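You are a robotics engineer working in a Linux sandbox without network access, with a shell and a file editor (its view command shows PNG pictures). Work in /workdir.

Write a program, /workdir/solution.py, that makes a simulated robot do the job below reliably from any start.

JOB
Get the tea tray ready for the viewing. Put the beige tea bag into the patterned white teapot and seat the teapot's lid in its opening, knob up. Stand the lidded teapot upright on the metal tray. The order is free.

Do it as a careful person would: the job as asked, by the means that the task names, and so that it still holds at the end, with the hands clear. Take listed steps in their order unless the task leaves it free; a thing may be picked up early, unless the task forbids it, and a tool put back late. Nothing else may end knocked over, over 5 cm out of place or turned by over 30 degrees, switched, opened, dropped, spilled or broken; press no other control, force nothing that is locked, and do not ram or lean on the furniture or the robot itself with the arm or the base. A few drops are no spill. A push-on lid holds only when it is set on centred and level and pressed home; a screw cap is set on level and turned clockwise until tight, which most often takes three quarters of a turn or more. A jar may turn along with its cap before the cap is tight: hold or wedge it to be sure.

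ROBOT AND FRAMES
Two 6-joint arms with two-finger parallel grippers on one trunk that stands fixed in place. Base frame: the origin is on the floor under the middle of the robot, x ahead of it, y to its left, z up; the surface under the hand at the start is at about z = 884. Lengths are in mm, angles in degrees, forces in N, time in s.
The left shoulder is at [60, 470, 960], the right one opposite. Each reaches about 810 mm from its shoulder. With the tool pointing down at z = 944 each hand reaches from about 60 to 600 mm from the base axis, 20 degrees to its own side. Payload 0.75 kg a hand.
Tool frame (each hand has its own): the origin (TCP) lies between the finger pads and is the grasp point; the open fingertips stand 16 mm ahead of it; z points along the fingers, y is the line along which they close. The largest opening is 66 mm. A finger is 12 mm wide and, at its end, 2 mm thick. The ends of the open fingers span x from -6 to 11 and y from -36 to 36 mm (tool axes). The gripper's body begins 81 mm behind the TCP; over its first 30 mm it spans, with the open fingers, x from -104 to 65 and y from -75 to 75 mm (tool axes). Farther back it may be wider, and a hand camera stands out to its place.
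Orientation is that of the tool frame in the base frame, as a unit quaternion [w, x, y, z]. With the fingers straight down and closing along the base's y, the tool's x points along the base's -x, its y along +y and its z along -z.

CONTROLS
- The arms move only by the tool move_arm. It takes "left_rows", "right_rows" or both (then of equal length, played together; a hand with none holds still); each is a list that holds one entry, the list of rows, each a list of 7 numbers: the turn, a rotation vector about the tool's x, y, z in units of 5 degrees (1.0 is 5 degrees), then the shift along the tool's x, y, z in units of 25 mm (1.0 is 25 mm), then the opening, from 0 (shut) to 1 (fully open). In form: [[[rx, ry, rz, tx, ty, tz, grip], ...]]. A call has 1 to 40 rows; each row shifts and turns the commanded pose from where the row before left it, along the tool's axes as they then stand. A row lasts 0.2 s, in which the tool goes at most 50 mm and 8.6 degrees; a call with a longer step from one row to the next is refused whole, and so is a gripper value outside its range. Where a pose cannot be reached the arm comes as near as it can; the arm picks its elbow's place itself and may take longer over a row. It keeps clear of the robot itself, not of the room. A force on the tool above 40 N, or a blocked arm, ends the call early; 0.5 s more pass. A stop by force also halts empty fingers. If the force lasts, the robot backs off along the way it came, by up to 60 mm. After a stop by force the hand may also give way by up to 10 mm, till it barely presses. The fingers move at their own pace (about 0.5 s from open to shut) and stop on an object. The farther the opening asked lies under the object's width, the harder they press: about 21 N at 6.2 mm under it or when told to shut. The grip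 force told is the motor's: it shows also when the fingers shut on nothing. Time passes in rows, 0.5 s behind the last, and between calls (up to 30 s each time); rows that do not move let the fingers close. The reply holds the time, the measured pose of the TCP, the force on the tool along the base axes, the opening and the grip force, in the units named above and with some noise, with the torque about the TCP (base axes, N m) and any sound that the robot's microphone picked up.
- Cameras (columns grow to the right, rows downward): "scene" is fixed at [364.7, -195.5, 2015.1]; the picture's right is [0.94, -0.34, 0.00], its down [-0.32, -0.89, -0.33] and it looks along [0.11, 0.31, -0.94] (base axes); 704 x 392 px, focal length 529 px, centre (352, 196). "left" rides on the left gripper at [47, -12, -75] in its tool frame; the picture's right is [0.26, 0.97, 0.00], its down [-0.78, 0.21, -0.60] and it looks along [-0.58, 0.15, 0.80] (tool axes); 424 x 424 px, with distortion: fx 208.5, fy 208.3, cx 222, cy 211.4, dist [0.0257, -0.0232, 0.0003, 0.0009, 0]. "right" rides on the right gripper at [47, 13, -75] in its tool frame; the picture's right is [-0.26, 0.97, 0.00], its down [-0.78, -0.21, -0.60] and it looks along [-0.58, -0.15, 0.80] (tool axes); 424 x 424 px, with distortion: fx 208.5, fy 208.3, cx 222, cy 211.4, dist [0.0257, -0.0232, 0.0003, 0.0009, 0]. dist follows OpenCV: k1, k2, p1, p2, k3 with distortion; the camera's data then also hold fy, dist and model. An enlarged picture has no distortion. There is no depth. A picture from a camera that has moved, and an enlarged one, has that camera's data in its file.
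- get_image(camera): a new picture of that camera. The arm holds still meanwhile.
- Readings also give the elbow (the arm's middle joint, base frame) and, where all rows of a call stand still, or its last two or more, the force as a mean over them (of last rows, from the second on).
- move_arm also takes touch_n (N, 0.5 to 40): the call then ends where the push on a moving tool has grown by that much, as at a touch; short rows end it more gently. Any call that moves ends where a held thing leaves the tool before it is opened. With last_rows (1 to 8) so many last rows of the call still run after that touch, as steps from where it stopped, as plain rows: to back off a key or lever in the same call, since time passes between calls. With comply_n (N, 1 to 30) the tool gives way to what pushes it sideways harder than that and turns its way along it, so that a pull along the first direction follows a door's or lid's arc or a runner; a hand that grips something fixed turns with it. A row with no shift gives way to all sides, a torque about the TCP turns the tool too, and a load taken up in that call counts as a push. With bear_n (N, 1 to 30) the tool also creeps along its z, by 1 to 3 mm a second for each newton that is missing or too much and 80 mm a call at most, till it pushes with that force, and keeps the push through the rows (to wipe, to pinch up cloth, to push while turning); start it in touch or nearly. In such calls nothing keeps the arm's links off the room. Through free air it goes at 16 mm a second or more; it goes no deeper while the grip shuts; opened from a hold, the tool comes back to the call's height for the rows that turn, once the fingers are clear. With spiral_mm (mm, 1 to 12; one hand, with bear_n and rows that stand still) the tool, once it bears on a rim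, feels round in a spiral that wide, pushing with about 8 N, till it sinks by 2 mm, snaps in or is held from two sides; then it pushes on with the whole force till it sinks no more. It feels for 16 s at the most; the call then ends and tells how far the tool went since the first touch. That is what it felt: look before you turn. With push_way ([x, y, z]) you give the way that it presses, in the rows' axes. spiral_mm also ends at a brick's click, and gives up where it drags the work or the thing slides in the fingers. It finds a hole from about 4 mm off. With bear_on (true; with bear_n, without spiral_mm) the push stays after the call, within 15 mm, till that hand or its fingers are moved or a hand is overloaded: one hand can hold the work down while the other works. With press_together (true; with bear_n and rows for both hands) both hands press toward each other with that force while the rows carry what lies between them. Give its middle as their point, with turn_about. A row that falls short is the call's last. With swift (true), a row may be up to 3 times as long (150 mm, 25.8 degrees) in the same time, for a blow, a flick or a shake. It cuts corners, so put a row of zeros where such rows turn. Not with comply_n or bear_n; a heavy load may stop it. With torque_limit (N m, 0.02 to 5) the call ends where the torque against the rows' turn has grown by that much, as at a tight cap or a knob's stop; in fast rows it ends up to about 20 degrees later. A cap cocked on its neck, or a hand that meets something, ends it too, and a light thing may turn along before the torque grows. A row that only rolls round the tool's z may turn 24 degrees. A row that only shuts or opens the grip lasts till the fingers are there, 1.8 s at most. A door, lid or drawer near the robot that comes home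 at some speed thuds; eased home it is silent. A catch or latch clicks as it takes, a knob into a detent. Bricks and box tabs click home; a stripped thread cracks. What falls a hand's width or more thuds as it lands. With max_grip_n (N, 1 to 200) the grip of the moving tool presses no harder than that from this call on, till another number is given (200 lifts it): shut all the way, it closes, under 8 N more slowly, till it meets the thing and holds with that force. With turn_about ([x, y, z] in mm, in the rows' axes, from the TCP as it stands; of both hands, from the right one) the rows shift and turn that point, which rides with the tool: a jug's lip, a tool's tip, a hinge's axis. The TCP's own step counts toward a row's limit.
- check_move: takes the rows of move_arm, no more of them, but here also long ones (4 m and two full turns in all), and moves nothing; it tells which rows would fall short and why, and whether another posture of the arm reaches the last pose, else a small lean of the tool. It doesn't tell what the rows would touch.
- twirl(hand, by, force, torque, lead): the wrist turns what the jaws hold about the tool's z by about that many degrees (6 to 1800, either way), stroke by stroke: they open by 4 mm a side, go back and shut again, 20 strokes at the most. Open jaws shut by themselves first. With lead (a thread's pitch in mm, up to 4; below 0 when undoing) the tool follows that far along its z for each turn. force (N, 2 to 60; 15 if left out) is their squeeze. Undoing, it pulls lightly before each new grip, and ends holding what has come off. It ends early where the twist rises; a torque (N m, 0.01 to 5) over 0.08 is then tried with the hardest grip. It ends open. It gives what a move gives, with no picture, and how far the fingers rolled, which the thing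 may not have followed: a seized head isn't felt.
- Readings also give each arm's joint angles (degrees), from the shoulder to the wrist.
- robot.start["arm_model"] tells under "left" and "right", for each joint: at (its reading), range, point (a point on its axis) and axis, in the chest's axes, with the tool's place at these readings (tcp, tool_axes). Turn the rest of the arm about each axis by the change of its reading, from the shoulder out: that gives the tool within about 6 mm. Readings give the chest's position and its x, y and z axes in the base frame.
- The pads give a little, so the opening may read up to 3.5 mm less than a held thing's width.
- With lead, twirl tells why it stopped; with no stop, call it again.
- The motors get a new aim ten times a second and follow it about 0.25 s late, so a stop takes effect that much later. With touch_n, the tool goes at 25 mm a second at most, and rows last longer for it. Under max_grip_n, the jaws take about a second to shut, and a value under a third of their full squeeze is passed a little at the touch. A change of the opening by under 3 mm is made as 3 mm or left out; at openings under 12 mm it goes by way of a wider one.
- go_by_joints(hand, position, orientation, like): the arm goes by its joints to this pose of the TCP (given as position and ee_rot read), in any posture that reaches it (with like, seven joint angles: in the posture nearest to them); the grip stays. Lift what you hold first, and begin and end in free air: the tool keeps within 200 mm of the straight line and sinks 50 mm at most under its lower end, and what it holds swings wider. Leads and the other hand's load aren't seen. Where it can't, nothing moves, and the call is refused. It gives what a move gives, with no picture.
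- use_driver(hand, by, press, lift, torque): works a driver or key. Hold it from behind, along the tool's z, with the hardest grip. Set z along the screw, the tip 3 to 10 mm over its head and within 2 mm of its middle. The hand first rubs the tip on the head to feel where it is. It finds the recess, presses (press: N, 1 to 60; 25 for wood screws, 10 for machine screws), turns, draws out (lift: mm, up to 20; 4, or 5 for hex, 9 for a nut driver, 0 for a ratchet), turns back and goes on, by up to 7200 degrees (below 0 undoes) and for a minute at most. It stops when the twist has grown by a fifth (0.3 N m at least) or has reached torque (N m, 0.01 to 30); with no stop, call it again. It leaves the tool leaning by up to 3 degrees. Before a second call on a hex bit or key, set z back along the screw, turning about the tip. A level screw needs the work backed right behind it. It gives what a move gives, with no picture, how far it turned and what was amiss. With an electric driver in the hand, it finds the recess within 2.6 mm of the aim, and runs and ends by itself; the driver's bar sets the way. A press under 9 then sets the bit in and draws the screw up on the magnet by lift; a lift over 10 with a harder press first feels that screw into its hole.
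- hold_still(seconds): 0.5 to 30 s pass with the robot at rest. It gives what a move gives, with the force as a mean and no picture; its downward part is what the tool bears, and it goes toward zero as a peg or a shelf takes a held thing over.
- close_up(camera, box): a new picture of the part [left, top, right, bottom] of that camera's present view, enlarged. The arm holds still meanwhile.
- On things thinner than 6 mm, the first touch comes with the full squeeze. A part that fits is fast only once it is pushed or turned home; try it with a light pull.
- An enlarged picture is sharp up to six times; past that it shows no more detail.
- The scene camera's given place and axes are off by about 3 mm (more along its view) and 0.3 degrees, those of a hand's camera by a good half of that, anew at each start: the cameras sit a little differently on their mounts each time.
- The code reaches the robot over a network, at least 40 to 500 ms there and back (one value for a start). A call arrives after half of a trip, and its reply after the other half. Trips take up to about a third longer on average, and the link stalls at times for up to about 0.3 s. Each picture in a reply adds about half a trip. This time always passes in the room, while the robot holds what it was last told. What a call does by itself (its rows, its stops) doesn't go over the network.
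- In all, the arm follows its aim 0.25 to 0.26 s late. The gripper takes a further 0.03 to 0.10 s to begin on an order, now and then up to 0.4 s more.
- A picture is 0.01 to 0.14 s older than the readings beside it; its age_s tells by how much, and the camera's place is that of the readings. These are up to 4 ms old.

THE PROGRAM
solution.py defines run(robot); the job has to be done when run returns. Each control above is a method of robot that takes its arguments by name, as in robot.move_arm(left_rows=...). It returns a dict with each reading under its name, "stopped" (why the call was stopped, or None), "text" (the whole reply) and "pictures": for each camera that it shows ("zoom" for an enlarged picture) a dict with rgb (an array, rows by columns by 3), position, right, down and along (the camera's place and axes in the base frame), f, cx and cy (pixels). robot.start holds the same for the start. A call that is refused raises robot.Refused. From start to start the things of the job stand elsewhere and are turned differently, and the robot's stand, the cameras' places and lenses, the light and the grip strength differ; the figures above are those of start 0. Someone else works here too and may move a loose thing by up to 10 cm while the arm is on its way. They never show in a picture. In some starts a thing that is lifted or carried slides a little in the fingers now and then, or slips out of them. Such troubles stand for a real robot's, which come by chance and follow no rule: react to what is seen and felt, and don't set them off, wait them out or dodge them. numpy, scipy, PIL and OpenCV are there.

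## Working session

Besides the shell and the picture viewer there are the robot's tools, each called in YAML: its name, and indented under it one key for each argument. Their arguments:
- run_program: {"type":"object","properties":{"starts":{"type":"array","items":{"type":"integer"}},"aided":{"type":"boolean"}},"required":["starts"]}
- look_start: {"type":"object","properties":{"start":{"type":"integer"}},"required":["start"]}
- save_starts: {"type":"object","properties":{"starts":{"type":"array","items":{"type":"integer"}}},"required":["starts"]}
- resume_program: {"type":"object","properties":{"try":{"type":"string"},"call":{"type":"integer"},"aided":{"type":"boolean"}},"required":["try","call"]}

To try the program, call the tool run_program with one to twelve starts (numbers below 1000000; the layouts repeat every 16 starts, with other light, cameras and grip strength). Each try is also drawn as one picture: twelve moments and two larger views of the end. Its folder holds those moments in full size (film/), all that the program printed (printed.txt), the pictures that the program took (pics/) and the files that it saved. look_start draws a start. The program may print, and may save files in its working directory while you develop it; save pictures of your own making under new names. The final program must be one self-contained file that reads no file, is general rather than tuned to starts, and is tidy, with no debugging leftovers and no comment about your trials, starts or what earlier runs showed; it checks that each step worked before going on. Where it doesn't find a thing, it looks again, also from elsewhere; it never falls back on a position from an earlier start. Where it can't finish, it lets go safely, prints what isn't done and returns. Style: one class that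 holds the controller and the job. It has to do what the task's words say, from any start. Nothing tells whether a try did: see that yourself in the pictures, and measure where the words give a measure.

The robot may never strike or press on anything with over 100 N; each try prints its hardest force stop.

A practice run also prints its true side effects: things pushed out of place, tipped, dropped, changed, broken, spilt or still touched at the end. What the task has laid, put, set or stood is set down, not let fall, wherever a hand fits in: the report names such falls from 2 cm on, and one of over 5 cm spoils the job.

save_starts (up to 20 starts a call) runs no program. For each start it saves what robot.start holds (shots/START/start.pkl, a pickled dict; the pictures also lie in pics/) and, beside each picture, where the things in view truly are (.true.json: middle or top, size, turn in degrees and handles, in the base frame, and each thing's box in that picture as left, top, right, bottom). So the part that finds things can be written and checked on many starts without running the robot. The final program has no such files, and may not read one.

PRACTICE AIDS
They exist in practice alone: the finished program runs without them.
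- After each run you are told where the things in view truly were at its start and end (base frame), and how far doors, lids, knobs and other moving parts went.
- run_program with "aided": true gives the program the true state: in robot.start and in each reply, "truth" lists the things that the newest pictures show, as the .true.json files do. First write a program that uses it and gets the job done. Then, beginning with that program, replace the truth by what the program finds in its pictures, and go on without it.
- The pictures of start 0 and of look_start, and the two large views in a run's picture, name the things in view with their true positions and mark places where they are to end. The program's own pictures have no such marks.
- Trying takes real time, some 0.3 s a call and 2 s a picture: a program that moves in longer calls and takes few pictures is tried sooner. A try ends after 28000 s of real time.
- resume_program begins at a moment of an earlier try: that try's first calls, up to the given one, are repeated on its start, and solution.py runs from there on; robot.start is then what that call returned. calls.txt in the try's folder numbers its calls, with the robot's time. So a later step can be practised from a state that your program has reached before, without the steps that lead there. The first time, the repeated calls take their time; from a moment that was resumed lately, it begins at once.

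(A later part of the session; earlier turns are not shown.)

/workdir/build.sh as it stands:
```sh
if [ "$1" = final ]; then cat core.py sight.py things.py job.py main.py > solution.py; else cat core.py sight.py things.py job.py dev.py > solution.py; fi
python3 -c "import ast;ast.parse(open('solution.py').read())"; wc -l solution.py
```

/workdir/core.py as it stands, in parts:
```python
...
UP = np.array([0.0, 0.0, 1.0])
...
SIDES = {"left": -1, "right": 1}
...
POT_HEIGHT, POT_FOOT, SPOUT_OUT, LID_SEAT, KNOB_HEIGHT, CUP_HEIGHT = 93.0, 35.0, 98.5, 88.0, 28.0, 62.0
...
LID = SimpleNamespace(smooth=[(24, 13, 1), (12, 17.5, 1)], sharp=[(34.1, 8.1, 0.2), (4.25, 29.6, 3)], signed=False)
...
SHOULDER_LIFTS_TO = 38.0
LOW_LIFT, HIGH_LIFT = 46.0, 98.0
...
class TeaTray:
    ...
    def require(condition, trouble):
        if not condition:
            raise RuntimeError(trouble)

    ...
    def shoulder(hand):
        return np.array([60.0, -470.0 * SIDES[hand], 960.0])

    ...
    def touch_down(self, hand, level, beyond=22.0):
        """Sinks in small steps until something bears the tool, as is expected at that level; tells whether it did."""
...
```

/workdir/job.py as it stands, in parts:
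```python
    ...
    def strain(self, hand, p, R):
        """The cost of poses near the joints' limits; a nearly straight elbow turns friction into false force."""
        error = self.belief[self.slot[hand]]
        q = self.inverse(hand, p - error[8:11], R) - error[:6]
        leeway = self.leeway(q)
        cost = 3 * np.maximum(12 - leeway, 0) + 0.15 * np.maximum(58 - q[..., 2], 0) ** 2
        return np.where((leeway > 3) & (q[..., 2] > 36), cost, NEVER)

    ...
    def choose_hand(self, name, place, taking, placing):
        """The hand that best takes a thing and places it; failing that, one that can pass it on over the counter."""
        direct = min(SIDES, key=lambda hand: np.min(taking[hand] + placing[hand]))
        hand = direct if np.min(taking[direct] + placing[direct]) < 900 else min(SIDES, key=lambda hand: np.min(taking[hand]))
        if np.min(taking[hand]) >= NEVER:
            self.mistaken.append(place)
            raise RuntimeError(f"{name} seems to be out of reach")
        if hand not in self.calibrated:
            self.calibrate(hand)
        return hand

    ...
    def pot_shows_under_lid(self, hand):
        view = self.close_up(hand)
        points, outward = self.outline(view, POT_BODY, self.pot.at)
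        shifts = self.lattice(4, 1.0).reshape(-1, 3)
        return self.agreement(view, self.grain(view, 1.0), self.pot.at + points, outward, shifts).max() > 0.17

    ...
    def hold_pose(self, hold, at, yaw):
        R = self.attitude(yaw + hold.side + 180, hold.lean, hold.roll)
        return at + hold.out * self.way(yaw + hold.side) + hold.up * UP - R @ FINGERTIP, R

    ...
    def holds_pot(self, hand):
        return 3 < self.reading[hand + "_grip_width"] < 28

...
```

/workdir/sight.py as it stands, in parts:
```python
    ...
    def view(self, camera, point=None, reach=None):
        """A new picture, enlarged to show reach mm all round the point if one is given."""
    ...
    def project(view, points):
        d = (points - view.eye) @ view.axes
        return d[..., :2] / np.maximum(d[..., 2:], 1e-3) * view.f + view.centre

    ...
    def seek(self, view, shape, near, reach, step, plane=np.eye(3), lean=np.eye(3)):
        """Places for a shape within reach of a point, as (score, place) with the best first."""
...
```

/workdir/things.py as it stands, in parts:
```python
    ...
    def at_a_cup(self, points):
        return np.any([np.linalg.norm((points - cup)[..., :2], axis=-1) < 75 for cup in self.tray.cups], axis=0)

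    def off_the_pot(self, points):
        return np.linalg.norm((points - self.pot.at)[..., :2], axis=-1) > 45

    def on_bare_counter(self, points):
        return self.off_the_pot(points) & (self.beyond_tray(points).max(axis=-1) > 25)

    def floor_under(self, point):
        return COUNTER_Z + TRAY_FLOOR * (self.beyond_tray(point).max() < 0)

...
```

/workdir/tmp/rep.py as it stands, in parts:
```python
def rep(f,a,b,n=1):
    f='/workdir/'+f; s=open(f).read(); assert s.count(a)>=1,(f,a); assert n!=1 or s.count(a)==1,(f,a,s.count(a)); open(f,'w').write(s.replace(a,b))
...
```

```bash
cd /workdir && sed -n 381,750p job.py; cat main.py dev.py
```

```text
        rim = self.lid.underside.at + 29 * uphill - 4 * facing
        taking = {hand: self.rim_stances(hand, rim, facing)[0].min() for hand in SIDES}
        hand = self.choose_hand("the lid", self.lid.at, taking, dict.fromkeys(SIDES, 0))
        R = self.cheapest(*self.rim_stances(hand, rim, facing), "the lid")
        p = rim - R @ (FINGERTIP - [0, 0, 9])
        self.travel(hand, p - 50 * R[:, 2], R)
        self.grip(hand, 40)
        self.settle(hand, p, R, 1.5, 8)
        self.require(self.grip(hand, 0) > 2, "the lid's edge is not in the fingers")
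        side = np.sign(R[:, 1] @ facing)
        level = self.attitude(0, 66, -90 * side)
        foot = R.T @ (rim - 64 * uphill - p)
        self.load = SimpleNamespace(name="lid", hand=hand, base=foot - 30 * level[0], level=level, front=UP)
        self.line(hand, p + 30 * UP, R, 8)
        self.lay_down_load(hand)
        self.lid, self.load = None, None

    def see_held_lid(self, view):
        """Finds how the lid now hangs in the fingers."""
        p, R = view.pose
        lean = R @ self.load.level.T
        knob = p + R @ self.load.base + KNOB_HEIGHT * lean[:, 2]
        leans = [self.turn(swung * R[:, 1]) @ lean for swung in (0, -8, 8, -16, 16)]
        fit = max((self.fit(view, LID, knob - KNOB_HEIGHT * lean[:, 2], lean, 0.2, 0.1, (10, 5, 2, 2)) for lean in leans),
                  key=lambda fit: fit.share)
        if fit.share > 0.33:
            self.load.base = R.T @ (fit.at - p)
            if fit.lean[:, 2] @ lean[:, 2] < math.cos(math.radians(3)):
                self.load.level = fit.lean.T @ R

    def level_at(self, hand, places):
        """The attitudes, facing away from the shoulder, in which the load is level at these places."""
        facing = self.heading(self.load.level @ self.load.front)
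        return self.about_z(self.heading(places - self.shoulder(hand)) - facing) @ self.load.level

    def pot_shows_under_lid(self, hand):
        view = self.close_up(hand)
        points, outward = self.outline(view, POT_BODY, self.pot.at)
        shifts = self.lattice(4, 1.0).reshape(-1, 3)
        return self.agreement(view, self.grain(view, 1.0), self.pot.at + points, outward, shifts).max() > 0.17

    def lid_sits_level(self, hand):
        """Whether the lid shows on the pot, and with no gap beside it from either of two places."""
        views = []
        for ahead in (0, -30):
            self.look_at(hand, self.pot.at + (LID_SEAT + KNOB_HEIGHT) * UP, 32, ahead=ahead)
            views.append(self.view(hand, self.pot.at + POT_HEIGHT * UP, 85))
        there = max(self.pinpoint(view, LID, self.pot.at + LID_SEAT * UP, 8).score for view in views) > 0.25
        return there and not any(self.lid_gapes(view, self.pot.at) for view in views)

    def put_lid_on(self):
        if self.pot.lidded:
            self.lid = SimpleNamespace(at=self.pot.at + LID_SEAT * UP)
        else:
            lid = self.find(self.lid, self.seek_lid, self.measure_lid, 70)
            self.require(lid, "the lid is not to be seen")
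            self.lid = lid
            if lid.underside:
                self.turn_lid_over()
                return
            self.learn_from_scene("lid", lid.at, 30 if lid.by_hand else 3)
        hand = self.choose_hand("the lid", self.lid.at, *({hand: stances(hand)[0].min(axis=0) for hand in SIDES}
                                                          for stances in (self.knob_stances, self.seat_stances)))
        self.pick_up_lid(hand)
        p, R = self.true_pose(hand)
        self.line(hand, np.r_[p[:2], self.pot.at[2] + LID_SEAT + 35 - (R @ self.load.base)[2]], R)
        steady = 0
        for height, aside in ((32, 62), (22, 58), (26, 66), (40, 64), (22, 60), (30, 62)):
            seat, R = self.pot.at + LID_SEAT * UP, self.level_at(hand, self.pot.at)
            beside = seat + R @ ([0, -SIDES[hand] * aside, height / R[2, 2]] - self.load.base)
            self.require(self.strain(hand, beside, R) < NEVER, "the teapot is out of reach")
            self.line(hand, beside, R)
            self.require(self.holds_lid(hand), "the lid has slipped out")
            view = self.see_pot(hand, 21, 110)
            moved = np.linalg.norm(self.pot.at + LID_SEAT * UP - seat)
            if view:
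                self.see_held_lid(view)
                steady = steady + 1 if moved < 20 else 0
                if steady >= 2 and moved < 3:
                    break
        self.require_there(steady >= 2, "the teapot")
        R = self.level_at(hand, self.pot.at)
        seat = self.pot.at + LID_SEAT * UP - R @ self.load.base
        self.line(hand, seat + 20 * UP, R)
        self.settle(hand, seat + 12 * UP, R, 0.8, 8)
        for height in (8, 4, 1):
            self.line(hand, seat + height * UP, R, 4)
        self.require(self.pot_shows_under_lid(hand) or self.touch_down(hand, seat[2], 8), "the teapot is not under the lid")
        self.grip(hand, 36)
        self.load, self.pot.lidded = None, True
        self.seatings += 1
        self.back_off(hand, 45)
        self.grip(hand, 66)
        self.lid_seated = self.lid_sits_level(hand)

    # ---- the pot

    def hold_pose(self, hold, at, yaw):
        R = self.attitude(yaw + hold.side + 180, hold.lean, hold.roll)
        return at + hold.out * self.way(yaw + hold.side) + hold.up * UP - R @ FINGERTIP, R

    def inset(self, at):
        """How far the pot's foot is within the tray's flat."""
        return -self.beyond_tray(at).max(axis=-1) - POT_FOOT

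    def room(self, at, yaw):
        """How far the held pot stays from the cups and from the tray when its foot is at these places."""
        cups = rim = np.inf
        for along, across, radius, underside in HELD_COLUMNS:
            column = at + self.about_z(yaw) @ [along, across, underside]
            for centre, size, top in self.tray.columns:
                gap = np.linalg.norm((column - centre)[..., :2], axis=-1) - radius - size
                cups = np.minimum(cups, np.where(column[..., 2] < top + 20, gap, np.inf))
            if underside < TRAY_RIM + 6:
                rim = np.minimum(rim, np.linalg.norm(np.maximum(self.beyond_tray(column) - 15, 0), axis=-1) - radius)
        return cups, rim

    def taking_cost(self, hand, hold, at, yaw):
        p, R = self.hold_pose(hold, at, yaw)
        back = p - 45 * R[..., 2]
        return 4 * sum(self.strain(hand, q, R) for q in (p, back, back + 50 * UP))

    @staticmethod
    def flood(ends, toll, steps):
        """The least cost from each node of a lattice to an end."""
        cost = np.minimum(ends + toll, NEVER)
        while True:
            better = np.minimum(cost, toll + grey_erosion(cost, structure=-steps, mode="wrap"))
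            if np.array_equal(better, cost):
                return cost
            cost = better

    def plan_pot(self):
        """The next move of the pot: onto the tray or, where that is awkward, to a better stand on the counter."""
        x, y, _ = self.pot.at
        low_end, high_end = np.min(self.ground, axis=0), np.max(self.ground, axis=0)
        xs = x + 15 * np.arange(-int((x - low_end[0]) / 15 + 0.5) - 1, (high_end[0] + 150 - x) / 15)
        ys = y + 15 * np.arange(-int((y - low_end[1] + 220) / 15), (high_end[1] + 220 - y) / 15)
        yaw = self.pot.yaw + 10.0 * np.arange(36)
        at = np.stack(np.meshgrid(xs, ys, [COUNTER_Z], indexing="ij"), axis=-1)
        here = np.abs(xs - x).argmin(), np.abs(ys - y).argmin(), 0
        fence = np.pad(np.zeros((len(xs) - 2, len(ys) - 2, 1)), [(1, 1), (1, 1), (0, 0)], constant_values=NEVER)
        steps = 15 * np.linalg.norm(np.indices((3, 3, 3)) - 1, axis=0)
        passing, standing = (self.room(at + lift * UP, yaw)[0] + 0 * fence for lift in (LOW_LIFT, TRAY_FLOOR))
        ends = 6 * (self.squeeze(standing) + self.squeeze(self.inset(at))) + 300 * ~self.in_scene(at, yaw)
        plans, onward = [], NEVER
        choices = [(hand, hold, hold.cost + 600 * (hand not in self.calibrated)) for hand in SIDES for hold in HOLDS]
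        for hand, hold, extra in (choice for choice in choices if choice[1].braced):
            low, high = (self.strain(hand, *self.hold_pose(hold, at + lift * UP, yaw)) for lift in (LOW_LIFT, HIGH_LIFT))
            over = high + 150 < low + self.squeeze(passing)
            toll = fence + np.where(over, high + 150, low + self.squeeze(passing))
            cost = self.flood(ends + 6 * low, toll, steps)
            total = cost + self.taking_cost(hand, hold, at, yaw) + extra
            onward = np.minimum(onward, total)
            plans.append((total[here], hand, hold, cost, toll, np.where(over, HIGH_LIFT, LOW_LIFT)))
        if min(plan[0] for plan in plans) > 2500:
            clear = np.minimum(standing, self.room(at, yaw)[1] + 10)
            tight = self.squeeze(np.maximum(clear, 9 * (clear >= clear[here] - 2)))
            stands = onward + 6 * self.squeeze(clear) + NEVER * ((at[..., 1] < low_end[1]) | (at[..., 1] > high_end[1]))
            for hand, hold, extra in choices:
                taking = self.taking_cost(hand, hold, self.pot.at, self.pot.yaw)
                if taking < NEVER:
                    lift = 22.0 * hold.braced
                    toll = fence + tight + 20 + self.strain(hand, *self.hold_pose(hold, at + lift * UP, yaw))
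                    cost = self.flood(stands, toll, steps)
                    plans.append((cost[here] + taking + extra + 700, hand, hold, cost, toll, np.full(cost.shape, lift)))
        total, hand, hold, cost, toll, lifts = min(plans, key=lambda plan: plan[0])
        self.require(total < NEVER, "there is no way to bring the teapot onto the tray")
        nodes, moves = [np.array(here)], np.indices((3, 3, 3)).reshape(3, -1).T - 1
        while True:
            around = nodes[-1] + moves
            index = around[:, 0], around[:, 1], around[:, 2] % 36
            rest = np.where(steps.ravel() > 0, cost[index] + steps.ravel(), np.inf)
            if rest.min() + toll[index][13] > cost[index][13] + 1e-6:
                break
            nodes.append(around[rest.argmin()])
        i, j, k = np.array(nodes).T
        way = np.c_[xs[i], ys[j], COUNTER_Z + maximum_filter1d(lifts[i, j, k % 36], 3), self.pot.yaw + 10.0 * k]
        return hand, hold, way

    def spout_is_gone(self):
        """Whether the scene camera has a free view of where the spout's mouth should be, and it is not there."""
        spot = self.pot.at - SPOUT_OUT * self.way(self.pot.yaw)
        view = self.view("scene", spot, 100)
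        return not self.spout_holes(view, spot, 20) and self.is_white(view, spot + POT_HEIGHT * UP)

    def tray_has_moved(self):
        view = self.view("scene", self.tray.at, 330)
        there = self.match_tray(view, self.tray.at, 10, 5.0, [self.tray.yaw])[0]
        return self.match_tray(view, self.tray.at, 110, 5.0, [self.tray.yaw])[0] > there + 0.08

    def holds_pot(self, hand):
        return 3 < self.reading[hand + "_grip_width"] < 28

    def fine_grain(self, view):
        view.grey = view.grey - cv2.GaussianBlur(view.grey, (0, 0), 1.5)
        return self.grain(view, 1.0, faint=0.35)

    def pot_pattern(self, hand):
        """The edges that the hand's camera sees on the pot beyond the fingertips."""
        view = self.close_up(hand)
        belly = self.project(view, self.pot.at + self.outline(view, POT_BODY, self.pot.at)[0])
        mask = cv2.fillConvexPoly(np.zeros(view.grey.shape, np.uint8), cv2.convexHull(np.int32(belly)), 1)
        mask[int(self.project(view, view.pose[0] + view.pose[1] @ FINGERTIP)[1]) + 10:] = 0
        grain = self.fine_grain(view)
        return (grain * (mask & (np.linalg.norm(grain, axis=2) > 0.45))[..., None])[15:-15, 15:-15]

    def pot_hangs_level(self):
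        """Whether the held pot looks as it did when it was taken, or else has its spout where that belongs."""
        view, pattern = self.close_up(self.load.hand), self.load.pattern
        if cv2.matchTemplate(self.fine_grain(view), pattern, cv2.TM_CCORR).max() > 0.55 * np.sum(pattern**2) + 1e-3:
            return True
        spot = view.pose[0] + view.pose[1] @ self.load.spout - POT_HEIGHT * UP
        return bool(self.spout_holes(self.view("scene", spot, 100), spot, 8))

    def take_hold_of_pot(self, hand, hold):
        p, R = self.hold_pose(hold, self.pot.at, self.pot.yaw)
        self.travel(hand, p - 45 * R[:, 2] + 50 * UP, R)
        self.see_pot(hand, 21)
        self.require(not self.spout_is_gone(), "the teapot was moved")
        outward = self.way(self.pot.yaw + hold.side)
        at = self.pot.at - BRACING_PUSH * hold.braced * outward
        p, R = self.hold_pose(hold, at, self.pot.yaw)
        self.line(hand, p - 45 * R[:, 2], R)
        self.grip(hand, 44)
        self.require(not self.spout_is_gone(), "the teapot was moved")
        self.settle(hand, p + 9 * outward, R, 1.5, 10)
        self.line(hand, p, R, 4)
        self.pot.at, width = at, self.grip(hand, 0)
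        self.require(self.holds_pot(hand) and (width < 10.5 or not hold.braced), "the handle is not deep in the fingers")

    def start_carrying(self, hand, hold, way):
        """Notes how the pot sits in the hand and rounds off its way of (x, y, z, heading), with the joints for it."""
        way[0, :2] = self.pot.at[:2]
        way = gaussian_filter1d(np.pad(np.repeat(way, 2, axis=0), [(2, 3), (0, 0)], "edge"), 1.6, axis=0, mode="nearest")
        path = np.array([self.joints_for(hand, *self.hold_pose(hold, node[:3], node[3])) for node in way])
        if hold.braced:
            shoulder = path[path[:, 1].argmin():, 1]
            shoulder[:] = np.minimum(shoulder, np.maximum(np.minimum.accumulate(shoulder[::-1])[::-1], SHOULDER_LIFTS_TO))
        p, R = self.true_pose(hand)
        spout = R.T @ (self.pot.at - SPOUT_OUT * self.way(self.pot.yaw) + POT_HEIGHT * UP - p)
        self.load = SimpleNamespace(name="pot", hand=hand, hold=hold, way=way, path=path, reached=0, spout=spout,
                                    pattern=self.pot_pattern(hand))

    def carry_pot(self, stop):
        """Takes the held pot forth or back along its way, to the node of that number."""
        load = self.load
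        self.follow(load.hand, load.path[np.linspace(load.reached, stop, abs(stop - load.reached) + 1).astype(int)[1:]])
        load.reached = stop

    def set_pot_down(self):
        hand, hold, node = self.load.hand, self.load.hold, self.load.way[self.load.reached]
        self.pot.at, self.pot.yaw = np.r_[node[:2], self.floor_under(node)], node[3]
        if hold.braced:
            p, R = self.hold_pose(hold, self.pot.at, self.pot.yaw)
            self.line(hand, p + 16 * UP, R, 5)
            self.require(self.touch_down(hand, p[2]), "nothing bears the teapot")
        self.grip(hand, 36)
        self.load = None
        self.back_off(hand, 60, 12)
        self.grip(hand, 66)

    def move_pot(self):
        hand, hold, way = self.plan_pot()
        if hand not in self.calibrated:
            self.calibrate(hand)
        self.take_hold_of_pot(hand, hold)
        self.start_carrying(hand, hold, way)
        if hold.braced:
            self.settle(hand, *self.true_pose(hand, self.load.path[0]), 4, 8)
        for stop in np.linspace(0, len(self.load.way) - 1, len(self.load.way) // 6 + 2):
            self.carry_pot(round(stop))
            self.require(self.holds_pot(hand), "the teapot has slipped out")
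            self.require(not hold.braced or self.pot_hangs_level(), "the teapot slides in the fingers")
        if self.tray_has_moved():
            self.carry_pot(0)
        self.set_pot_down()

    # ---- the whole job

    def lay_down_load(self, taker):
        """Lays the bag or the lid on a free part of the counter, near the hand that is to take it next."""
        hand, base = self.load.hand, self.load.base
        low_end, high_end = np.min(self.ground, axis=0), np.max(self.ground, axis=0)
        xs, ys = np.arange(low_end[0], high_end[0], 10), np.arange(low_end[1] - 60, high_end[1], 10)
        places, aside = np.stack(np.meshgrid(xs, ys, [COUNTER_Z]), axis=-1), np.arange(-60, 61, 15)
        R = self.about_z(aside) @ self.level_at(hand, places)
        room = self.beyond_tray(places).max(axis=-1) - 15
        for at, radius, _ in self.obstacles("pot", "lid" if self.load.name == "bag" else None):
            room = np.minimum(room, np.linalg.norm((places - at)[..., :2], axis=-1) - radius)
        p = places - R @ base
        far = np.linalg.norm(places - self.shoulder(taker), axis=-1)
        cost = (np.maximum(80 - room, 0) ** 2 + np.abs(far - 430) + 2.5 * np.abs(aside)
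                + 4 * self.strain(hand, p, R) + self.crowding(p, R, 56, self.obstacles("pot")))
        p, R = (self.cheapest(cost, choices, "a free place") for choices in (p, R))
        self.travel(hand, p + 20 * UP, R)
        self.touch_down(hand, p[2], 4)
        self.grip(hand, 56 if self.load.name == "bag" else 36)

    def nearest_stand(self):
        """The number of the nearest node on the held pot's way at which it can stand clear of the cups and the rim."""
        way, shoulder, reached = self.load.way, self.load.path[:, 1], self.load.reached
        at = np.c_[way[:, :2], np.full(len(way), COUNTER_Z)]
        cups, rim = self.room(at, way[:, 3])
        free = (cups > 3) & ((rim > 10) | (self.inset(at) > 6))
        free[[0, -1]] = True
        too_heavy = (shoulder[reached] > SHOULDER_LIFTS_TO + 2) & (shoulder < shoulder[reached] - 0.5)
        return int(np.argmin(np.abs(np.arange(len(way)) - reached + 0.6) + 12 * too_heavy + NEVER * ~free))

    def let_go(self):
        """Sets down whatever is still held, and clears both hands."""
        load = self.load
        if load and load.name == "pot" and self.holds_pot(load.hand):
            try:
                self.carry_pot(self.nearest_stand())
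                self.set_pot_down()
            except RuntimeError:
                self.touch_down(load.hand, COUNTER_Z + load.hold.up + FINGERTIP[2])
        elif load and load.name != "pot":
            self.back_off(load.hand, 30)
            if self.holds_bag(load.hand) if load.name == "bag" else self.reading[load.hand + "_grip_width"] > 2:
                with suppress(RuntimeError):
                    self.survey()
                self.lay_down_load(self.nearer_hand(self.pot.at))
        self.load = None
        for hand in SIDES:
            if self.opening[hand] < 1 or self.true_pose(hand)[0][2] < CLEAR_Z - 60:
                self.grip(hand, max(36, 66 * self.opening[hand]))
                self.back_off(hand, 50)
                self.grip(hand, 66)
        self.park(*SIDES)

    def steps_left(self):
        on_tray = self.pot and self.inset(self.pot.at) > -4
        return [(step, name) for done, step, name in
                ((self.bag_in, self.put_bag_in, "put the tea bag into the teapot"),
                 (self.lid_seated, self.put_lid_on, "seat the lid on the teapot"),
                 (on_tray, self.move_pot, "stand the teapot on the tray")) if not done]

    def work(self):
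        troubles = (RuntimeError, ValueError, IndexError, cv2.error, self.robot.Refused)
        for _ in range(16):
            try:
                self.let_go()
                if self.misses >= 4:
                    self.forget_arms()
                self.survey()
                if not self.steps_left():
                    print("Done: the lidded teapot stands on the tray.")
                    return
                for hand in SIDES:
                    near = np.linalg.norm(self.pot.at - self.shoulder(hand)) < 760
                    if near and hand not in self.calibrated and not self.pot.lidded:
                        self.calibrate(hand)
                step, name = self.steps_left()[0]
                print("Next:", name)
                step()
            except troubles as trouble:
                print("Trouble:", trouble)
        try:
            self.let_go()
        except troubles as trouble:
            print("Trouble:", trouble)
        print("Not done:", "; ".join(name for _, name in self.steps_left()) or "the last check")


def run(robot):
    TeaTray(robot).work()

import pickle,traceback,time
np.set_printoptions(precision=1,suppress=True,linewidth=200)
import builtins
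SAID=[]
def print(*a): SAID.append(' '.join(map(str,a)))
class Dev(TeaTray):
    def __init__(s,robot):
        s.log=[('start',robot.start)]; s.T={}; s.stack=[]; s.notes=[]; s.fits=[]; s.errs=[]
        s.eat(robot.start)
        super().__init__(robot)
    def eat(s,o):
        for t in o.get('truth',[]) or []:
            if t['name']!='teacup': s.T.setdefault(t['name'],{}).update(t)
    def call(s,control,**a):
        o=super().call(control,**a); s.eat(o)
        s.log.append(('pic' if o.get('pictures') else 'move',dict(o,tag='/'.join(s.stack[-2:]),cam=a.get('camera'),args=a,belief=s.belief.copy(),shift={h:m.shift for h,m in s.mount.items()},T=pickle.loads(pickle.dumps(s.T)))))
        if o.get('stopped') and 'STOP' not in ''.join(s.notes[-2:]): s.note('   STOP',o['stopped'][11:75],'q2',[round(s.joints(h)[2]) for h in SIDES])
        h=[l for l in o['text'].split('\n') if l.startswith('heard')]
        if h: s.note('  ',h[0],s.stack[-1:])
        return o
    def note(s,*a): s.notes.append(' '.join(str(x) for x in ('#%d'%(len(s.log)-1),)+a).replace('. ',' ').replace('.]',']'))
    def save(s):
        pickle.dump(s.log,open('log.pkl','wb')); pickle.dump(s.errs,open('errs.pkl','wb')); open('notes.txt','w').write('\n'.join(s.notes)+'\n')
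    def require(s,c,t):
        if not c: s.note('!!',t)
        TeaTray.require(c,t)
    def tr(s):
        if 'teapot' not in s.T: return ''
        b,p,l=s.T.get('tea bag',{}),s.T['teapot'],s.T.get('teapot lid',{})
        return 'T bag %s pot %s %s t%s lid %s t%s'%tuple(np.array(x) for x in(b.get('centre'),p['centre'],p['yaw'],p['tilt'],l.get('centre'),l.get('tilt')))
    def pinpoint(s,*a):
        f=super().pinpoint(*a); s.fits.append(f); return f
    def fs(s): f=s.fits[-1]; return '%.2f/%.2f t%.0f'%(f.score,f.share,np.degrees(np.arccos(min(f.lean[2,2],1))))
    def touch_down(s,h,d,*a):
        z=s.true_pose(h)[0][2]; n=len(s.log); r=super().touch_down(h,d,*a)
        s.note('touch',r,'sunk %.1f n %d'%(z-s.true_pose(h)[0][2],len(s.log)-n),'over %.1f'%(s.true_pose(h)[0][2]-d),'fz %.0f'%s.reading[h+'_force'][2],'q2 %.0f'%s.joints(h)[2]); return r
    def line(s,h,p,*a,**k):
        super().line(h,p,*a,**k); s.errs.append(('/'.join(s.stack[-1:]),s.true_pose(h)[0]-p,s.joints(h)[2]))
    def learn(s,*a):
        r=super().learn(*a)
        if not r: s.note('surprise',a[0])
        return r
def wrap(name,show):
    base=getattr(Dev,name)
    def f(s,*a,**k):
        s.stack.append(name); at=s.pot.at.copy() if s.pot else None
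        try: r=base(s,*a,**k)
        finally: s.stack.pop()
        t=show(s,a,r,at)
        if t is not None: s.note(name,t)
        return r
    setattr(Dev,name,f)
W=lambda s,h:'w%.1f f%.0f q2 %.0f lean %.0f'%(s.reading[h+'_grip_width'],s.reading[h+'_grip_force'],s.joints(h)[2],np.degrees(np.arccos(-s.true_pose(h)[1][2,2])))
def hung(s,a,r,at):
    t=s.T.get('teapot',{}).get('tilt',0)
    return None if r and t<6 else '%s node %d/%d t%d '%(r,s.load.reached,len(s.load.way),t)+W(s,s.load.hand)
for n,sh in dict(
  survey=lambda s,a,r,at:'pot %s %.0f lidded %d (%s) tray %s %.0f cols %d inset %.0f %s'%(s.pot.at,s.pot.yaw,s.pot.lidded+s.pot.shut,s.fs(),s.tray.at[:2],s.tray.yaw,len(s.tray.columns),s.inset(s.pot.at),s.tr()),
  find=lambda s,a,r,at:None if a[1].__name__ in('seek_tray','seek_pot') and r and not getattr(r,'by_hand',0) else '%s %s %s'%(a[1].__name__,r and r.at,getattr(r,'by_hand','')),
  measure_lid=lambda s,a,r,at:s.fs(),
  measure_pot=lambda s,a,r,at:None if r or 'measure_pot' in s.notes[-1:].__repr__() else 'NONE '+(s.fs() if s.fits else ''),
  see_pot=lambda s,a,r,at:'%s %s %s d%s'%(a[0][0],bool(r),s.fs(),s.pot.at-at),
  calibrate=lambda s,a,r,at:'%s %s'%(a[0],s.mount[a[0]].shift),
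  pick_up_bag=lambda s,a,r,at:a[0]+' '+W(s,a[0]),
  pot_stands_out_of_scene=lambda s,a,r,at:r or None,
  holds_bag=lambda s,a,r,at:None if r else 'False',
  bag_shows_inside=lambda s,a,r,at:'%s %s'%(r,s.tr()),
  pick_up_lid=lambda s,a,r,at:a[0]+' '+W(s,a[0])+' '+s.fs()+' %s'%s.lid.at,
  see_held_lid=lambda s,a,r,at:'%s'%(s.load.level@(s.load.base-PAD)+28*UP),
  rim_shows=lambda s,a,r,at:None if r else r, pot_shows_under_lid=lambda s,a,r,at:'%s %s'%(r,W(s,a[0])),
  lid_sits_level=lambda s,a,r,at:'%s %s'%(r,s.fs()),
  plan_pot=lambda s,a,r,at:'%s side %d lean %d %s -> %s n%d maxlift %.0f'%(r[0],r[1].side,r[1].lean,r[2][0].round(),r[2][-1].round(),len(r[2]),r[2][:,2].max()-885),
  take_hold_of_pot=lambda s,a,r,at:W(s,a[0]),
  pot_hangs_level=hung, nearest_stand=lambda s,a,r,at:'%d from %d'%(r,s.load.reached),
  set_pot_down=lambda s,a,r,at:None, lay_down_load=lambda s,a,r,at:'done', spout_is_gone=lambda s,a,r,at:r or None, tray_has_moved=lambda s,a,r,at:r or None,
  ).items(): wrap(n,sh)
def run(robot):
    s=Dev(robot)
    try: s.work()
    except Exception: s.note(traceback.format_exc()); builtins.print('CRASH',traceback.format_exc()[-250:])
    finally: s.notes+=['#0 said '+x for x in SAID if x[:4] in ('Trou','Not ')]; s.save(); builtins.print(SAID[-1][:8],sum(x.startswith('Trouble') for x in SAID),'troubles')
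```

```bash
cd /workdir && cp solution.py old/solution_before_wrap.py && cat tmp/rep.py && awk 'length>120{print FILENAME":"FNR": "$0}' core.py sight.py things.py job.py
```

```text
def rep(f,a,b,n=1):
    f='/workdir/'+f; s=open(f).read(); assert s.count(a)>=1,(f,a); assert n!=1 or s.count(a)==1,(f,a,s.count(a)); open(f,'w').write(s.replace(a,b))
def between(f,a,b,new):
    f='/workdir/'+f; s=open(f).read(); assert s.count(a)==1,(f,a,s.count(a)); i=s.index(a); j=s.index(b,i+1) if b else len(s); open(f,'w').write(s[:i]+new+s[j:])
core.py:241:         """How far each joint's command has to lead it against gravity, and how much farther either way against friction."""
core.py:277:         """Follows a path, past false alarms: friction in a stretched arm reads as force, and the soft bag as no hold."""
sight.py:38:         """A map that is 0 on and beside the black fingers, which unlike shadows reach into a hand's picture from its edge."""
sight.py:39:         dark = np.pad((view.grey < 0.25 * np.percentile(view.grey, 90)) & (view.camera in SIDES), 1, constant_values=True)
sight.py:138:         offset = steps[best] + 0.5 * np.clip(0.5 * (before - after) / np.minimum(before - 2 * peak + after, -1e-6), -1, 1)
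things.py:69:         """Whether a dark crescent of the mouth shows beside the lid; one that outlasts reseating is more likely a shadow."""
things.py:76:         found = [(score - 0.2 * (not self.on_bare_counter(at)), at) for score, at in self.seek(view, LID, near, reach, 3.0)
things.py:95:             return SimpleNamespace(at=np.r_[fit.at[:2], self.floor_under(fit.at)], underside=None if fit is upright else fit)
job.py:150:         body, spout = (np.abs(self.project(view, at + POT_HEIGHT * UP - out * self.way(yaw)) - half) for out in (0, SPOUT_OUT))
job.py:211:         hand = direct if np.min(taking[direct] + placing[direct]) < 900 else min(SIDES, key=lambda hand: np.min(taking[hand]))
job.py:404:         fit = max((self.fit(view, LID, knob - KNOB_HEIGHT * lean[:, 2], lean, 0.2, 0.1, (10, 5, 2, 2)) for lean in leans),
job.py:468:         self.require(self.pot_shows_under_lid(hand) or self.touch_down(hand, seat[2], 8), "the teapot is not under the lid")
job.py:529:             low, high = (self.strain(hand, *self.hold_pose(hold, at + lift * UP, yaw)) for lift in (LOW_LIFT, HIGH_LIFT))
job.py:610:         self.require(self.holds_pot(hand) and (width < 10.5 or not hold.braced), "the handle is not deep in the fingers")
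job.py:615:         way = gaussian_filter1d(np.pad(np.repeat(way, 2, axis=0), [(2, 3), (0, 0)], "edge"), 1.6, axis=0, mode="nearest")
job.py:619:             shoulder[:] = np.minimum(shoulder, np.maximum(np.minimum.accumulate(shoulder[::-1])[::-1], SHOULDER_LIFTS_TO))
```

```bash
cd /workdir/tmp && cat > e_wrap.py <<'EOF'
from rep import *
rep('core.py','"""How far each joint\'s command has to lead it against gravity, and how much farther either way against friction."""',
 '"""How far each joint\'s command has to lead it against gravity, and how much more against friction."""')
rep('core.py','"""Follows a path, past false alarms: friction in a stretched arm reads as force, and the soft bag as no hold."""',
 '"""Follows a path past false alarms: a stretched arm\'s friction reads as force, the soft bag as no hold."""')
rep('sight.py','''        """A map that is 0 on and beside the black fingers, which unlike shadows reach into a hand's picture from its edge."""
        dark = np.pad((view.grey < 0.25 * np.percentile(view.grey, 90)) & (view.camera in SIDES), 1, constant_values=True)
        patches = cv2.connectedComponents(np.uint8(dark))[1]
''','''        """A map that is 0 on and beside the black fingers, which unlike shadows reach in from the picture's edge."""
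        dark = (view.grey < 0.25 * np.percentile(view.grey, 90)) & (view.camera in SIDES)
        patches = cv2.connectedComponents(np.pad(np.uint8(dark), 1, constant_values=1))[1]
''')
rep('sight.py','''        offset = steps[best] + 0.5 * np.clip(0.5 * (before - after) / np.minimum(before - 2 * peak + after, -1e-6), -1, 1)
''','''        bend = np.minimum(before - 2 * peak + after, -1e-6)
        offset = steps[best] + 0.5 * np.clip(0.5 * (before - after) / bend, -1, 1)
''')
rep('things.py','"""Whether a dark crescent of the mouth shows beside the lid; one that outlasts reseating is more likely a shadow."""',
 '"""Whether a dark crescent of the mouth shows beside the lid; one that outlasts reseating may be a shadow."""')
rep('things.py','''        found = [(score - 0.2 * (not self.on_bare_counter(at)), at) for score, at in self.seek(view, LID, near, reach, 3.0)
                 if self.off_the_pot(at) and not self.at_a_cup(at)]
''','''        found = [(score - 0.2 * (not self.on_bare_counter(at)), at)
                 for score, at in self.seek(view, LID, near, reach, 3.0)
                 if self.off_the_pot(at) and not self.at_a_cup(at)]
''')
rep('things.py','''            return SimpleNamespace(at=np.r_[fit.at[:2], self.floor_under(fit.at)], underside=None if fit is upright else fit)
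''','''            at = np.r_[fit.at[:2], self.floor_under(fit.at)]
            return SimpleNamespace(at=at, underside=None if fit is upright else fit)
''')
rep('job.py','''        body, spout = (np.abs(self.project(view, at + POT_HEIGHT * UP - out * self.way(yaw)) - half) for out in (0, SPOUT_OUT))
''','''        mouth = at + POT_HEIGHT * UP
        body, spout = (np.abs(self.project(view, mouth - out * self.way(yaw)) - half) for out in (0, SPOUT_OUT))
''')
rep('job.py','''        direct = min(SIDES, key=lambda hand: np.min(taking[hand] + placing[hand]))
        hand = direct if np.min(taking[direct] + placing[direct]) < 900 else min(SIDES, key=lambda hand: np.min(taking[hand]))
''','''        hand = min(SIDES, key=lambda hand: np.min(taking[hand] + placing[hand]))
        if np.min(taking[hand] + placing[hand]) >= 900:
            hand = min(SIDES, key=lambda hand: np.min(taking[hand]))
''')
rep('job.py','''        fit = max((self.fit(view, LID, knob - KNOB_HEIGHT * lean[:, 2], lean, 0.2, 0.1, (10, 5, 2, 2)) for lean in leans),
                  key=lambda fit: fit.share)
''','''        fits = [self.fit(view, LID, knob - KNOB_HEIGHT * lean[:, 2], lean, 0.2, 0.1, (10, 5, 2, 2)) for lean in leans]
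        fit = max(fits, key=lambda fit: fit.share)
''')
rep('job.py','''        self.require(self.pot_shows_under_lid(hand) or self.touch_down(hand, seat[2], 8), "the teapot is not under the lid")
''','''        borne = self.pot_shows_under_lid(hand) or self.touch_down(hand, seat[2], 8)
        self.require(borne, "the teapot is not under the lid")
''')
rep('job.py','''            low, high = (self.strain(hand, *self.hold_pose(hold, at + lift * UP, yaw)) for lift in (LOW_LIFT, HIGH_LIFT))
''','''            low, high = (self.strain(hand, *self.hold_pose(hold, at + lift * UP, yaw))
                         for lift in (LOW_LIFT, HIGH_LIFT))
''')
rep('job.py','''        self.require(self.holds_pot(hand) and (width < 10.5 or not hold.braced), "the handle is not deep in the fingers")
''','''        deep = width < 10.5 or not hold.braced
        self.require(self.holds_pot(hand) and deep, "the handle is not deep in the fingers")
''')
rep('job.py','''        way = gaussian_filter1d(np.pad(np.repeat(way, 2, axis=0), [(2, 3), (0, 0)], "edge"), 1.6, axis=0, mode="nearest")
''','''        way = np.pad(np.repeat(way, 2, axis=0), [(2, 3), (0, 0)], "edge")
        way = gaussian_filter1d(way, 1.6, axis=0, mode="nearest")
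''')
rep('job.py','''            shoulder[:] = np.minimum(shoulder, np.maximum(np.minimum.accumulate(shoulder[::-1])[::-1], SHOULDER_LIFTS_TO))
''','''            least_ahead = np.minimum.accumulate(shoulder[::-1])[::-1]
            shoulder[:] = np.minimum(shoulder, np.maximum(least_ahead, SHOULDER_LIFTS_TO))
''')
EOF
python3 e_wrap.py && cd .. && sh build.sh && awk 'length>120{print FILENAME":"FNR": "$0}' core.py sight.py things.py job.py
```

```text
1573 solution.py
```

run_program:
  starts: [170,171,172,173,174,175,176,177,178,179,180,181]
  aided: true

```text
start 170: the program ran to its end; ended at 251 s after 177 calls; force stops 0; side effects: none; picture: runs/039_start170/film.png
truly, at the start (base frame, mm): tea bag middle [350.0, -70.0, 890.0]; teapot middle [292.0, 191.0, 932.0], turned -109.0 degrees; teapot lid middle [425.0, 526.0, 901.0], turned 168.0 degrees; tea tray top [562.0, 196.0, 889.0], turned 90.0 degrees; tea tray middle [562.0, 196.0, 893.0], turned 90.0 degrees
truly, at the end (base frame, mm): teapot middle [519.0, 98.0, 936.0], turned -127.0 degrees; teapot lid middle [516.0, 94.0, 992.0], turned 98.0 degrees; tea tray top [562.0, 196.0, 889.0], turned 90.0 degrees
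truly, parts that move: top island drawer slides from 0 (shut) to 424 (open) mm: 0 at the start, 0 to 0 on the way, 0 at the end; dishwasher door turns from 0 (shut) to 88 (open) degrees: -0 at the start, -0 to -0 on the way, -0 at the end
Done: th 0 troubles

start 171: the program ran to its end; ended at 322 s after 219 calls; force stops 0; side effects: none; picture: runs/039_start171/film.png
truly, at the start (base frame, mm): tea bag middle [350.0, -20.0, 890.0]; teapot middle [335.0, 306.0, 932.0], turned -73.0 degrees; teapot lid middle [311.0, 542.0, 901.0], turned -29.0 degrees; tea tray top [627.0, 267.0, 889.0], turned -75.0 degrees; teacup middle [516.0, 376.0, 920.0], turned -75.0 degrees; teacup middle [556.0, 205.0, 920.0], turned -75.0 degrees
truly, at the end (base frame, mm): tea bag middle [656.0, 358.0, 900.0]; teapot middle [645.0, 359.0, 936.0], turned 119.0 degrees; teapot lid middle [644.0, 362.0, 992.0], turned 120.0 degrees; tea tray top [627.0, 267.0, 889.0], turned -75.0 degrees
truly, parts that move: top island drawer slides from 0 (shut) to 424 (open) mm: 0 at the start, 0 to 0 on the way, 0 at the end; dishwasher door turns from 0 (shut) to 88 (open) degrees: -0 at the start, -0 to -0 on the way, -0 at the end
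Done: th 0 troubles

start 172: the program ran to its end; ended at 233 s after 193 calls; force stops 0; side effects: none; picture: runs/039_start172/film.png
truly, at the start (base frame, mm): tea bag middle [400.0, -70.0, 890.0]; teapot middle [346.0, 139.0, 932.0], turned -146.0 degrees; teapot lid middle [341.0, 441.0, 901.0], turned -13.0 degrees; tea tray top [648.0, 58.0, 889.0], turned -109.0 degrees; teacup middle [614.0, 210.0, 920.0], turned -108.0 degrees
truly, at the end (base frame, mm): teapot middle [644.0, -45.0, 936.0], turned -146.0 degrees; teapot lid middle [640.0, -48.0, 992.0], turned -56.0 degrees; tea tray top [648.0, 58.0, 889.0], turned -109.0 degrees
truly, parts that move: top island drawer slides from 0 (shut) to 424 (open) mm: 0 at the start, 0 to 0 on the way, 0 at the end; dishwasher door turns from 0 (shut) to 88 (open) degrees: -0 at the start, -0 to -0 on the way, -0 at the end; tap lever turns from 0 (shut) to 50 (open) degrees: 0 at the start, 0 to 0 on the way, 0 at the end
Done: th 0 troubles

start 173: the program ran to its end; ended at 354 s after 231 calls; force stops 0; side effects: none; picture: runs/039_start173/film.png
truly, at the start (base frame, mm): tea bag middle [400.0, -20.0, 890.0]; teapot middle [430.0, 121.0, 932.0], turned 6.0 degrees; teapot lid middle [421.0, 416.0, 901.0], turned -78.0 degrees; tea tray top [713.0, 108.0, 889.0], turned 97.0 degrees
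truly, at the end (base frame, mm): tea bag middle [676.0, 190.0, 901.0]; teapot middle [674.0, 196.0, 936.0], turned 115.0 degrees; teapot lid middle [675.0, 197.0, 992.0], turned 6.0 degrees; tea tray top [713.0, 108.0, 889.0], turned 97.0 degrees
truly, parts that move: top island drawer slides from 0 (shut) to 424 (open) mm: 0 at the start, 0 to 0 on the way, 0 at the end; dishwasher door turns from 0 (shut) to 88 (open) degrees: -0 at the start, -0 to -0 on the way, -0 at the end
Done: th 1 troubles

start 174: the program ran to its end; ended at 342 s after 217 calls; force stops 0; side effects: none; picture: runs/039_start174/film.png
truly, at the start (base frame, mm): tea bag middle [400.0, -20.0, 890.0]; teapot middle [351.0, 148.0, 932.0], turned 117.0 degrees; teapot lid middle [342.0, 452.0, 901.0], turned 125.0 degrees; tea tray top [653.0, 140.0, 889.0], turned 119.0 degrees
truly, at the end (base frame, mm): tea bag middle [574.0, 207.0, 900.0]; teapot middle [583.0, 197.0, 936.0], turned 118.0 degrees; teapot lid middle [583.0, 198.0, 992.0], turned 87.0 degrees; tea tray top [653.0, 140.0, 889.0], turned 119.0 degrees
truly, parts that move: top island drawer slides from 0 (shut) to 424 (open) mm: 0 at the start, 0 to 0 on the way, 0 at the end; dishwasher door turns from 0 (shut) to 88 (open) degrees: -0 at the start, -0 to -0 on the way, -0 at the end; middle island drawer slides from 0 (shut) to 424 (open) mm: 0 at the start, 0 to 0 on the way, 0 at the end
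Done: th 1 troubles

start 175: the program ran to its end; ended at 236 s after 198 calls; force stops 0; side effects: none; picture: runs/039_start175/film.png
truly, at the start (base frame, mm): tea bag middle [350.0, -20.0, 890.0]; teapot middle [284.0, 145.0, 932.0], turned 127.0 degrees; teapot lid middle [328.0, 357.0, 901.0], turned -105.0 degrees; tea tray top [567.0, 111.0, 889.0], turned -87.0 degrees; teacup middle [481.0, 240.0, 920.0], turned -87.0 degrees; teacup middle [484.0, 66.0, 920.0], turned -88.0 degrees; tea tray middle [567.0, 111.0, 893.0], turned -87.0 degrees
truly, at the end (base frame, mm): tea bag middle [592.0, 211.0, 901.0]; teapot middle [601.0, 194.0, 936.0], turned 97.0 degrees; teapot lid middle [601.0, 199.0, 992.0], turned -167.0 degrees; tea tray top [567.0, 111.0, 889.0], turned -87.0 degrees
truly, parts that move: top island drawer slides from 0 (shut) to 424 (open) mm: 0 at the start, 0 to 0 on the way, 0 at the end; dishwasher door turns from 0 (shut) to 88 (open) degrees: -0 at the start, -0 to -0 on the way, -0 at the end; middle island drawer slides from 0 (shut) to 424 (open) mm: 0 at the start, 0 to 0 on the way, 0 at the end; dishwasher program dial turns from 0 (shut) to 240 (open) degrees: 0 at the start, 0 to 0 on the way, 0 at the end
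Done: th 0 troubles

start 176: the program ran to its end; ended at 244 s after 174 calls; force stops 0; side effects: none; picture: runs/039_start176/film.png
truly, at the start (base frame, mm): tea bag middle [450.0, -20.0, 890.0]; teapot middle [440.0, 143.0, 932.0], turned 51.0 degrees; teapot lid middle [464.0, 381.0, 901.0], turned -86.0 degrees; tea tray top [707.0, 120.0, 889.0], turned 90.0 degrees
truly, at the end (base frame, mm): tea bag middle [658.0, 187.0, 902.0]; teapot middle [670.0, 198.0, 936.0], turned 119.0 degrees; teapot lid middle [670.0, 201.0, 992.0], turned -36.0 degrees; tea tray top [707.0, 120.0, 889.0], turned 90.0 degrees
truly, parts that move: top island drawer slides from 0 (shut) to 424 (open) mm: 0 at the start, 0 to 0 on the way, 0 at the end; dishwasher door turns from 0 (shut) to 88 (open) degrees: -0 at the start, -0 to -0 on the way, -0 at the end; middle island drawer slides from 0 (shut) to 424 (open) mm: 0 at the start, 0 to 0 on the way, 0 at the end
Done: th 1 troubles

start 177: the program ran to its end; ended at 224 s after 183 calls; force stops 0; side effects: none; picture: runs/039_start177/film.png
truly, at the start (base frame, mm): tea bag middle [400.0, -220.0, 890.0]; teapot middle [381.0, 41.0, 932.0], turned -79.0 degrees; teapot lid middle [439.0, 389.0, 901.0], turned 100.0 degrees; tea tray top [652.0, 83.0, 889.0], turned 79.0 degrees; tea tray middle [652.0, 83.0, 893.0], turned 79.0 degrees
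truly, at the end (base frame, mm): teapot middle [594.0, 7.0, 936.0], turned -118.0 degrees; teapot lid middle [592.0, 4.0, 992.0], turned 19.0 degrees; tea tray top [652.0, 83.0, 889.0], turned 79.0 degrees
truly, parts that move: top island drawer slides from 0 (shut) to 424 (open) mm: 0 at the start, 0 to 0 on the way, 0 at the end; dishwasher door turns from 0 (shut) to 88 (open) degrees: -0 at the start, -0 to -0 on the way, -0 at the end
Done: th 0 troubles

start 178: the program ran to its end; ended at 330 s after 237 calls; force stops 0; side effects: none; picture: runs/039_start178/film.png
truly, at the start (base frame, mm): tea bag middle [450.0, -170.0, 890.0]; teapot middle [434.0, 64.0, 932.0], turned 72.0 degrees; teapot lid middle [419.0, 431.0, 901.0], turned -39.0 degrees; tea tray top [689.0, 216.0, 889.0], turned -92.0 degrees; teacup middle [603.0, 177.0, 920.0], turned -92.0 degrees; teacup middle [613.0, 352.0, 920.0], turned -92.0 degrees
truly, at the end (base frame, mm): tea bag middle [741.0, 332.0, 900.0]; teapot middle [740.0, 326.0, 936.0], turned 121.0 degrees; teapot lid middle [741.0, 327.0, 992.0], turned -37.0 degrees; tea tray top [689.0, 216.0, 889.0], turned -92.0 degrees
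truly, parts that move: top island drawer slides from 0 (shut) to 424 (open) mm: 0 at the start, 0 to 0 on the way, 0 at the end; dishwasher door turns from 0 (shut) to 88 (open) degrees: -0 at the start, -0 to -0 on the way, -0 at the end
Done: th 1 troubles

start 179: the program ran to its end; ended at 240 s after 187 calls; force stops 0; side effects: none; picture: runs/039_start179/film.png
truly, at the start (base frame, mm): tea bag middle [400.0, -120.0, 890.0]; teapot middle [397.0, 12.0, 932.0], turned -175.0 degrees; teapot lid middle [311.0, 235.0, 901.0], turned 136.0 degrees; tea tray top [666.0, 75.0, 889.0], turned -94.0 degrees; teacup middle [578.0, 40.0, 920.0], turned -94.0 degrees; teacup middle [596.0, 214.0, 920.0], turned -94.0 degrees
truly, at the end (base frame, mm): tea bag middle [662.0, -31.0, 900.0]; teapot middle [665.0, -29.0, 936.0], turned -145.0 degrees; teapot lid middle [663.0, -32.0, 992.0], turned 154.0 degrees; tea tray top [666.0, 75.0, 889.0], turned -94.0 degrees
truly, parts that move: dishwasher door turns from 0 (shut) to 88 (open) degrees: -0 at the start, -0 to -0 on the way, -0 at the end; top island drawer slides from 0 (shut) to 424 (open) mm: 0 at the start, 0 to 0 on the way, 0 at the end; tap lever turns from 0 (shut) to 50 (open) degrees: 0 at the start, 0 to 0 on the way, 0 at the end
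Done: th 0 troubles

start 180: the program ran to its end; ended at 399 s after 280 calls; force stops 0; side effects: none; picture: runs/039_start180/film.png
truly, at the start (base frame, mm): tea bag middle [400.0, 30.0, 890.0]; teapot middle [385.0, 194.0, 932.0], turned -169.0 degrees; teapot lid middle [364.0, 352.0, 901.0], turned 140.0 degrees; tea tray top [652.0, 216.0, 889.0], turned -90.0 degrees; teacup middle [572.0, 349.0, 920.0], turned -90.0 degrees; teacup middle [567.0, 174.0, 920.0], turned -90.0 degrees; tea tray middle [652.0, 216.0, 893.0], turned -90.0 degrees
truly, at the end (base frame, mm): tea bag middle [717.0, 310.0, 900.0]; teapot middle [705.0, 314.0, 936.0], turned 113.0 degrees; teapot lid middle [706.0, 315.0, 992.0], turned 46.0 degrees; tea tray top [652.0, 216.0, 889.0], turned -90.0 degrees
truly, parts that move: top island drawer slides from 0 (shut) to 424 (open) mm: 0 at the start, 0 to 0 on the way, 0 at the end; dishwasher door turns from 0 (shut) to 88 (open) degrees: -0 at the start, -0 to -0 on the way, -0 at the end; tap lever turns from 0 (shut) to 50 (open) degrees: 0 at the start, 0 to 0 on the way, 0 at the end
Done: th 2 troubles

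start 181: the program ran to its end; ended at 230 s after 178 calls; force stops 0; side effects: none; picture: runs/039_start181/film.png
truly, at the start (base frame, mm): tea bag middle [400.0, -120.0, 890.0]; teapot middle [368.0, 64.0, 932.0], turned 50.0 degrees; teapot lid middle [453.0, 276.0, 901.0], turned 111.0 degrees; tea tray top [659.0, 178.0, 889.0], turned 98.0 degrees
truly, at the end (base frame, mm): tea bag middle [620.0, 126.0, 902.0]; teapot middle [629.0, 107.0, 936.0], turned 109.0 degrees; teapot lid middle [629.0, 111.0, 992.0], turned 145.0 degrees; tea tray top [659.0, 178.0, 889.0], turned 98.0 degrees
truly, parts that move: top island drawer slides from 0 (shut) to 424 (open) mm: 0 at the start, 0 to 0 on the way, 0 at the end; dishwasher door turns from 0 (shut) to 88 (open) degrees: -0 at the start, -0 to -0 on the way, -0 at the end; middle island drawer slides from 0 (shut) to 424 (open) mm: 0 at the start, 0 to 0 on the way, 0 at the end
Done: th 0 troubles
```

```bash
cd /workdir && for s in 170 171 172 173 174 175 176 177 178 179 180 181; do echo "== $s"; grep "!!\|STOP\|heard\|said\|bag_shows_inside" runs/039_start$s/notes.txt | cut -c1-200; done
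```

```text
== 170
#79 bag_shows_inside True T bag [282 197 897] pot [292 191 932] -109.0 t0 lid [425 526 901] t0
== 171
#49    STOP row 4 (left hand): the held thing left the tool; the commanded p q2 [61, 91]
#81 bag_shows_inside True T bag [327 309 897] pot [335 306 932] -73.0 t0 lid [311 542 901] t0
== 172
#79 bag_shows_inside True T bag [335 146 897] pot [346 139 932] -146.0 t0 lid [341 441 901] t0
== 173
#41 !! the teapot was moved
#91 bag_shows_inside True T bag [454 198 897] pot [460 196 932] 3.0 t0 lid [421 416 901] t0
#0 said Trouble: the teapot was moved
== 174
#90 bag_shows_inside True T bag [342 159 896] pot [351 148 932] 117.0 t0 lid [342 452 901] t0
#110    STOP row 4 (left hand): the held thing left the tool; the commanded p q2 [124, 91]
#0 said Trouble: the left arm was stopped: stopped in row 4 (left hand): the held thing left the tool; the commanded pose is now the measured one
== 175
#78 bag_shows_inside True T bag [265 155 898] pot [284 145 932] 126.0 t0 lid [328 357 901] t0
== 176
#18 !! the teapot was moved
#78 bag_shows_inside True T bag [441 221 898] pot [456 213 932] 49.0 t0 lid [464 381 901] t0
#0 said Trouble: the teapot was moved
== 177
#57    STOP row 1 (right hand): the held thing left the tool; the commanded  q2 [89, 97]
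#82 bag_shows_inside True T bag [398  48 898] pot [381  41 932] -79.0 t0 lid [439 389 901] t0
== 178
#77 bag_shows_inside True T bag [439  72 896] pot [434  64 932] 72.0 t0 lid [419 431 901] t0
#140 !! the teapot slides in the fingers
#0 said Trouble: the teapot slides in the fingers
== 179
#82 bag_shows_inside True T bag [393  12 897] pot [397  12 932] -175.0 t0 lid [311 235 901] t0
== 180
#41 !! the teapot was moved
#103 bag_shows_inside True T bag [415 157 896] pot [427 152 932] -169.0 t0 lid [364 352 901] t0
#169 !! the teapot slides in the fingers
#0 said Trouble: the teapot was moved
#0 said Trouble: the teapot slides in the fingers
== 181
#74 bag_shows_inside True T bag [381  83 899] pot [368  64 932] 50.0 t0 lid [453 276 901] t0
```

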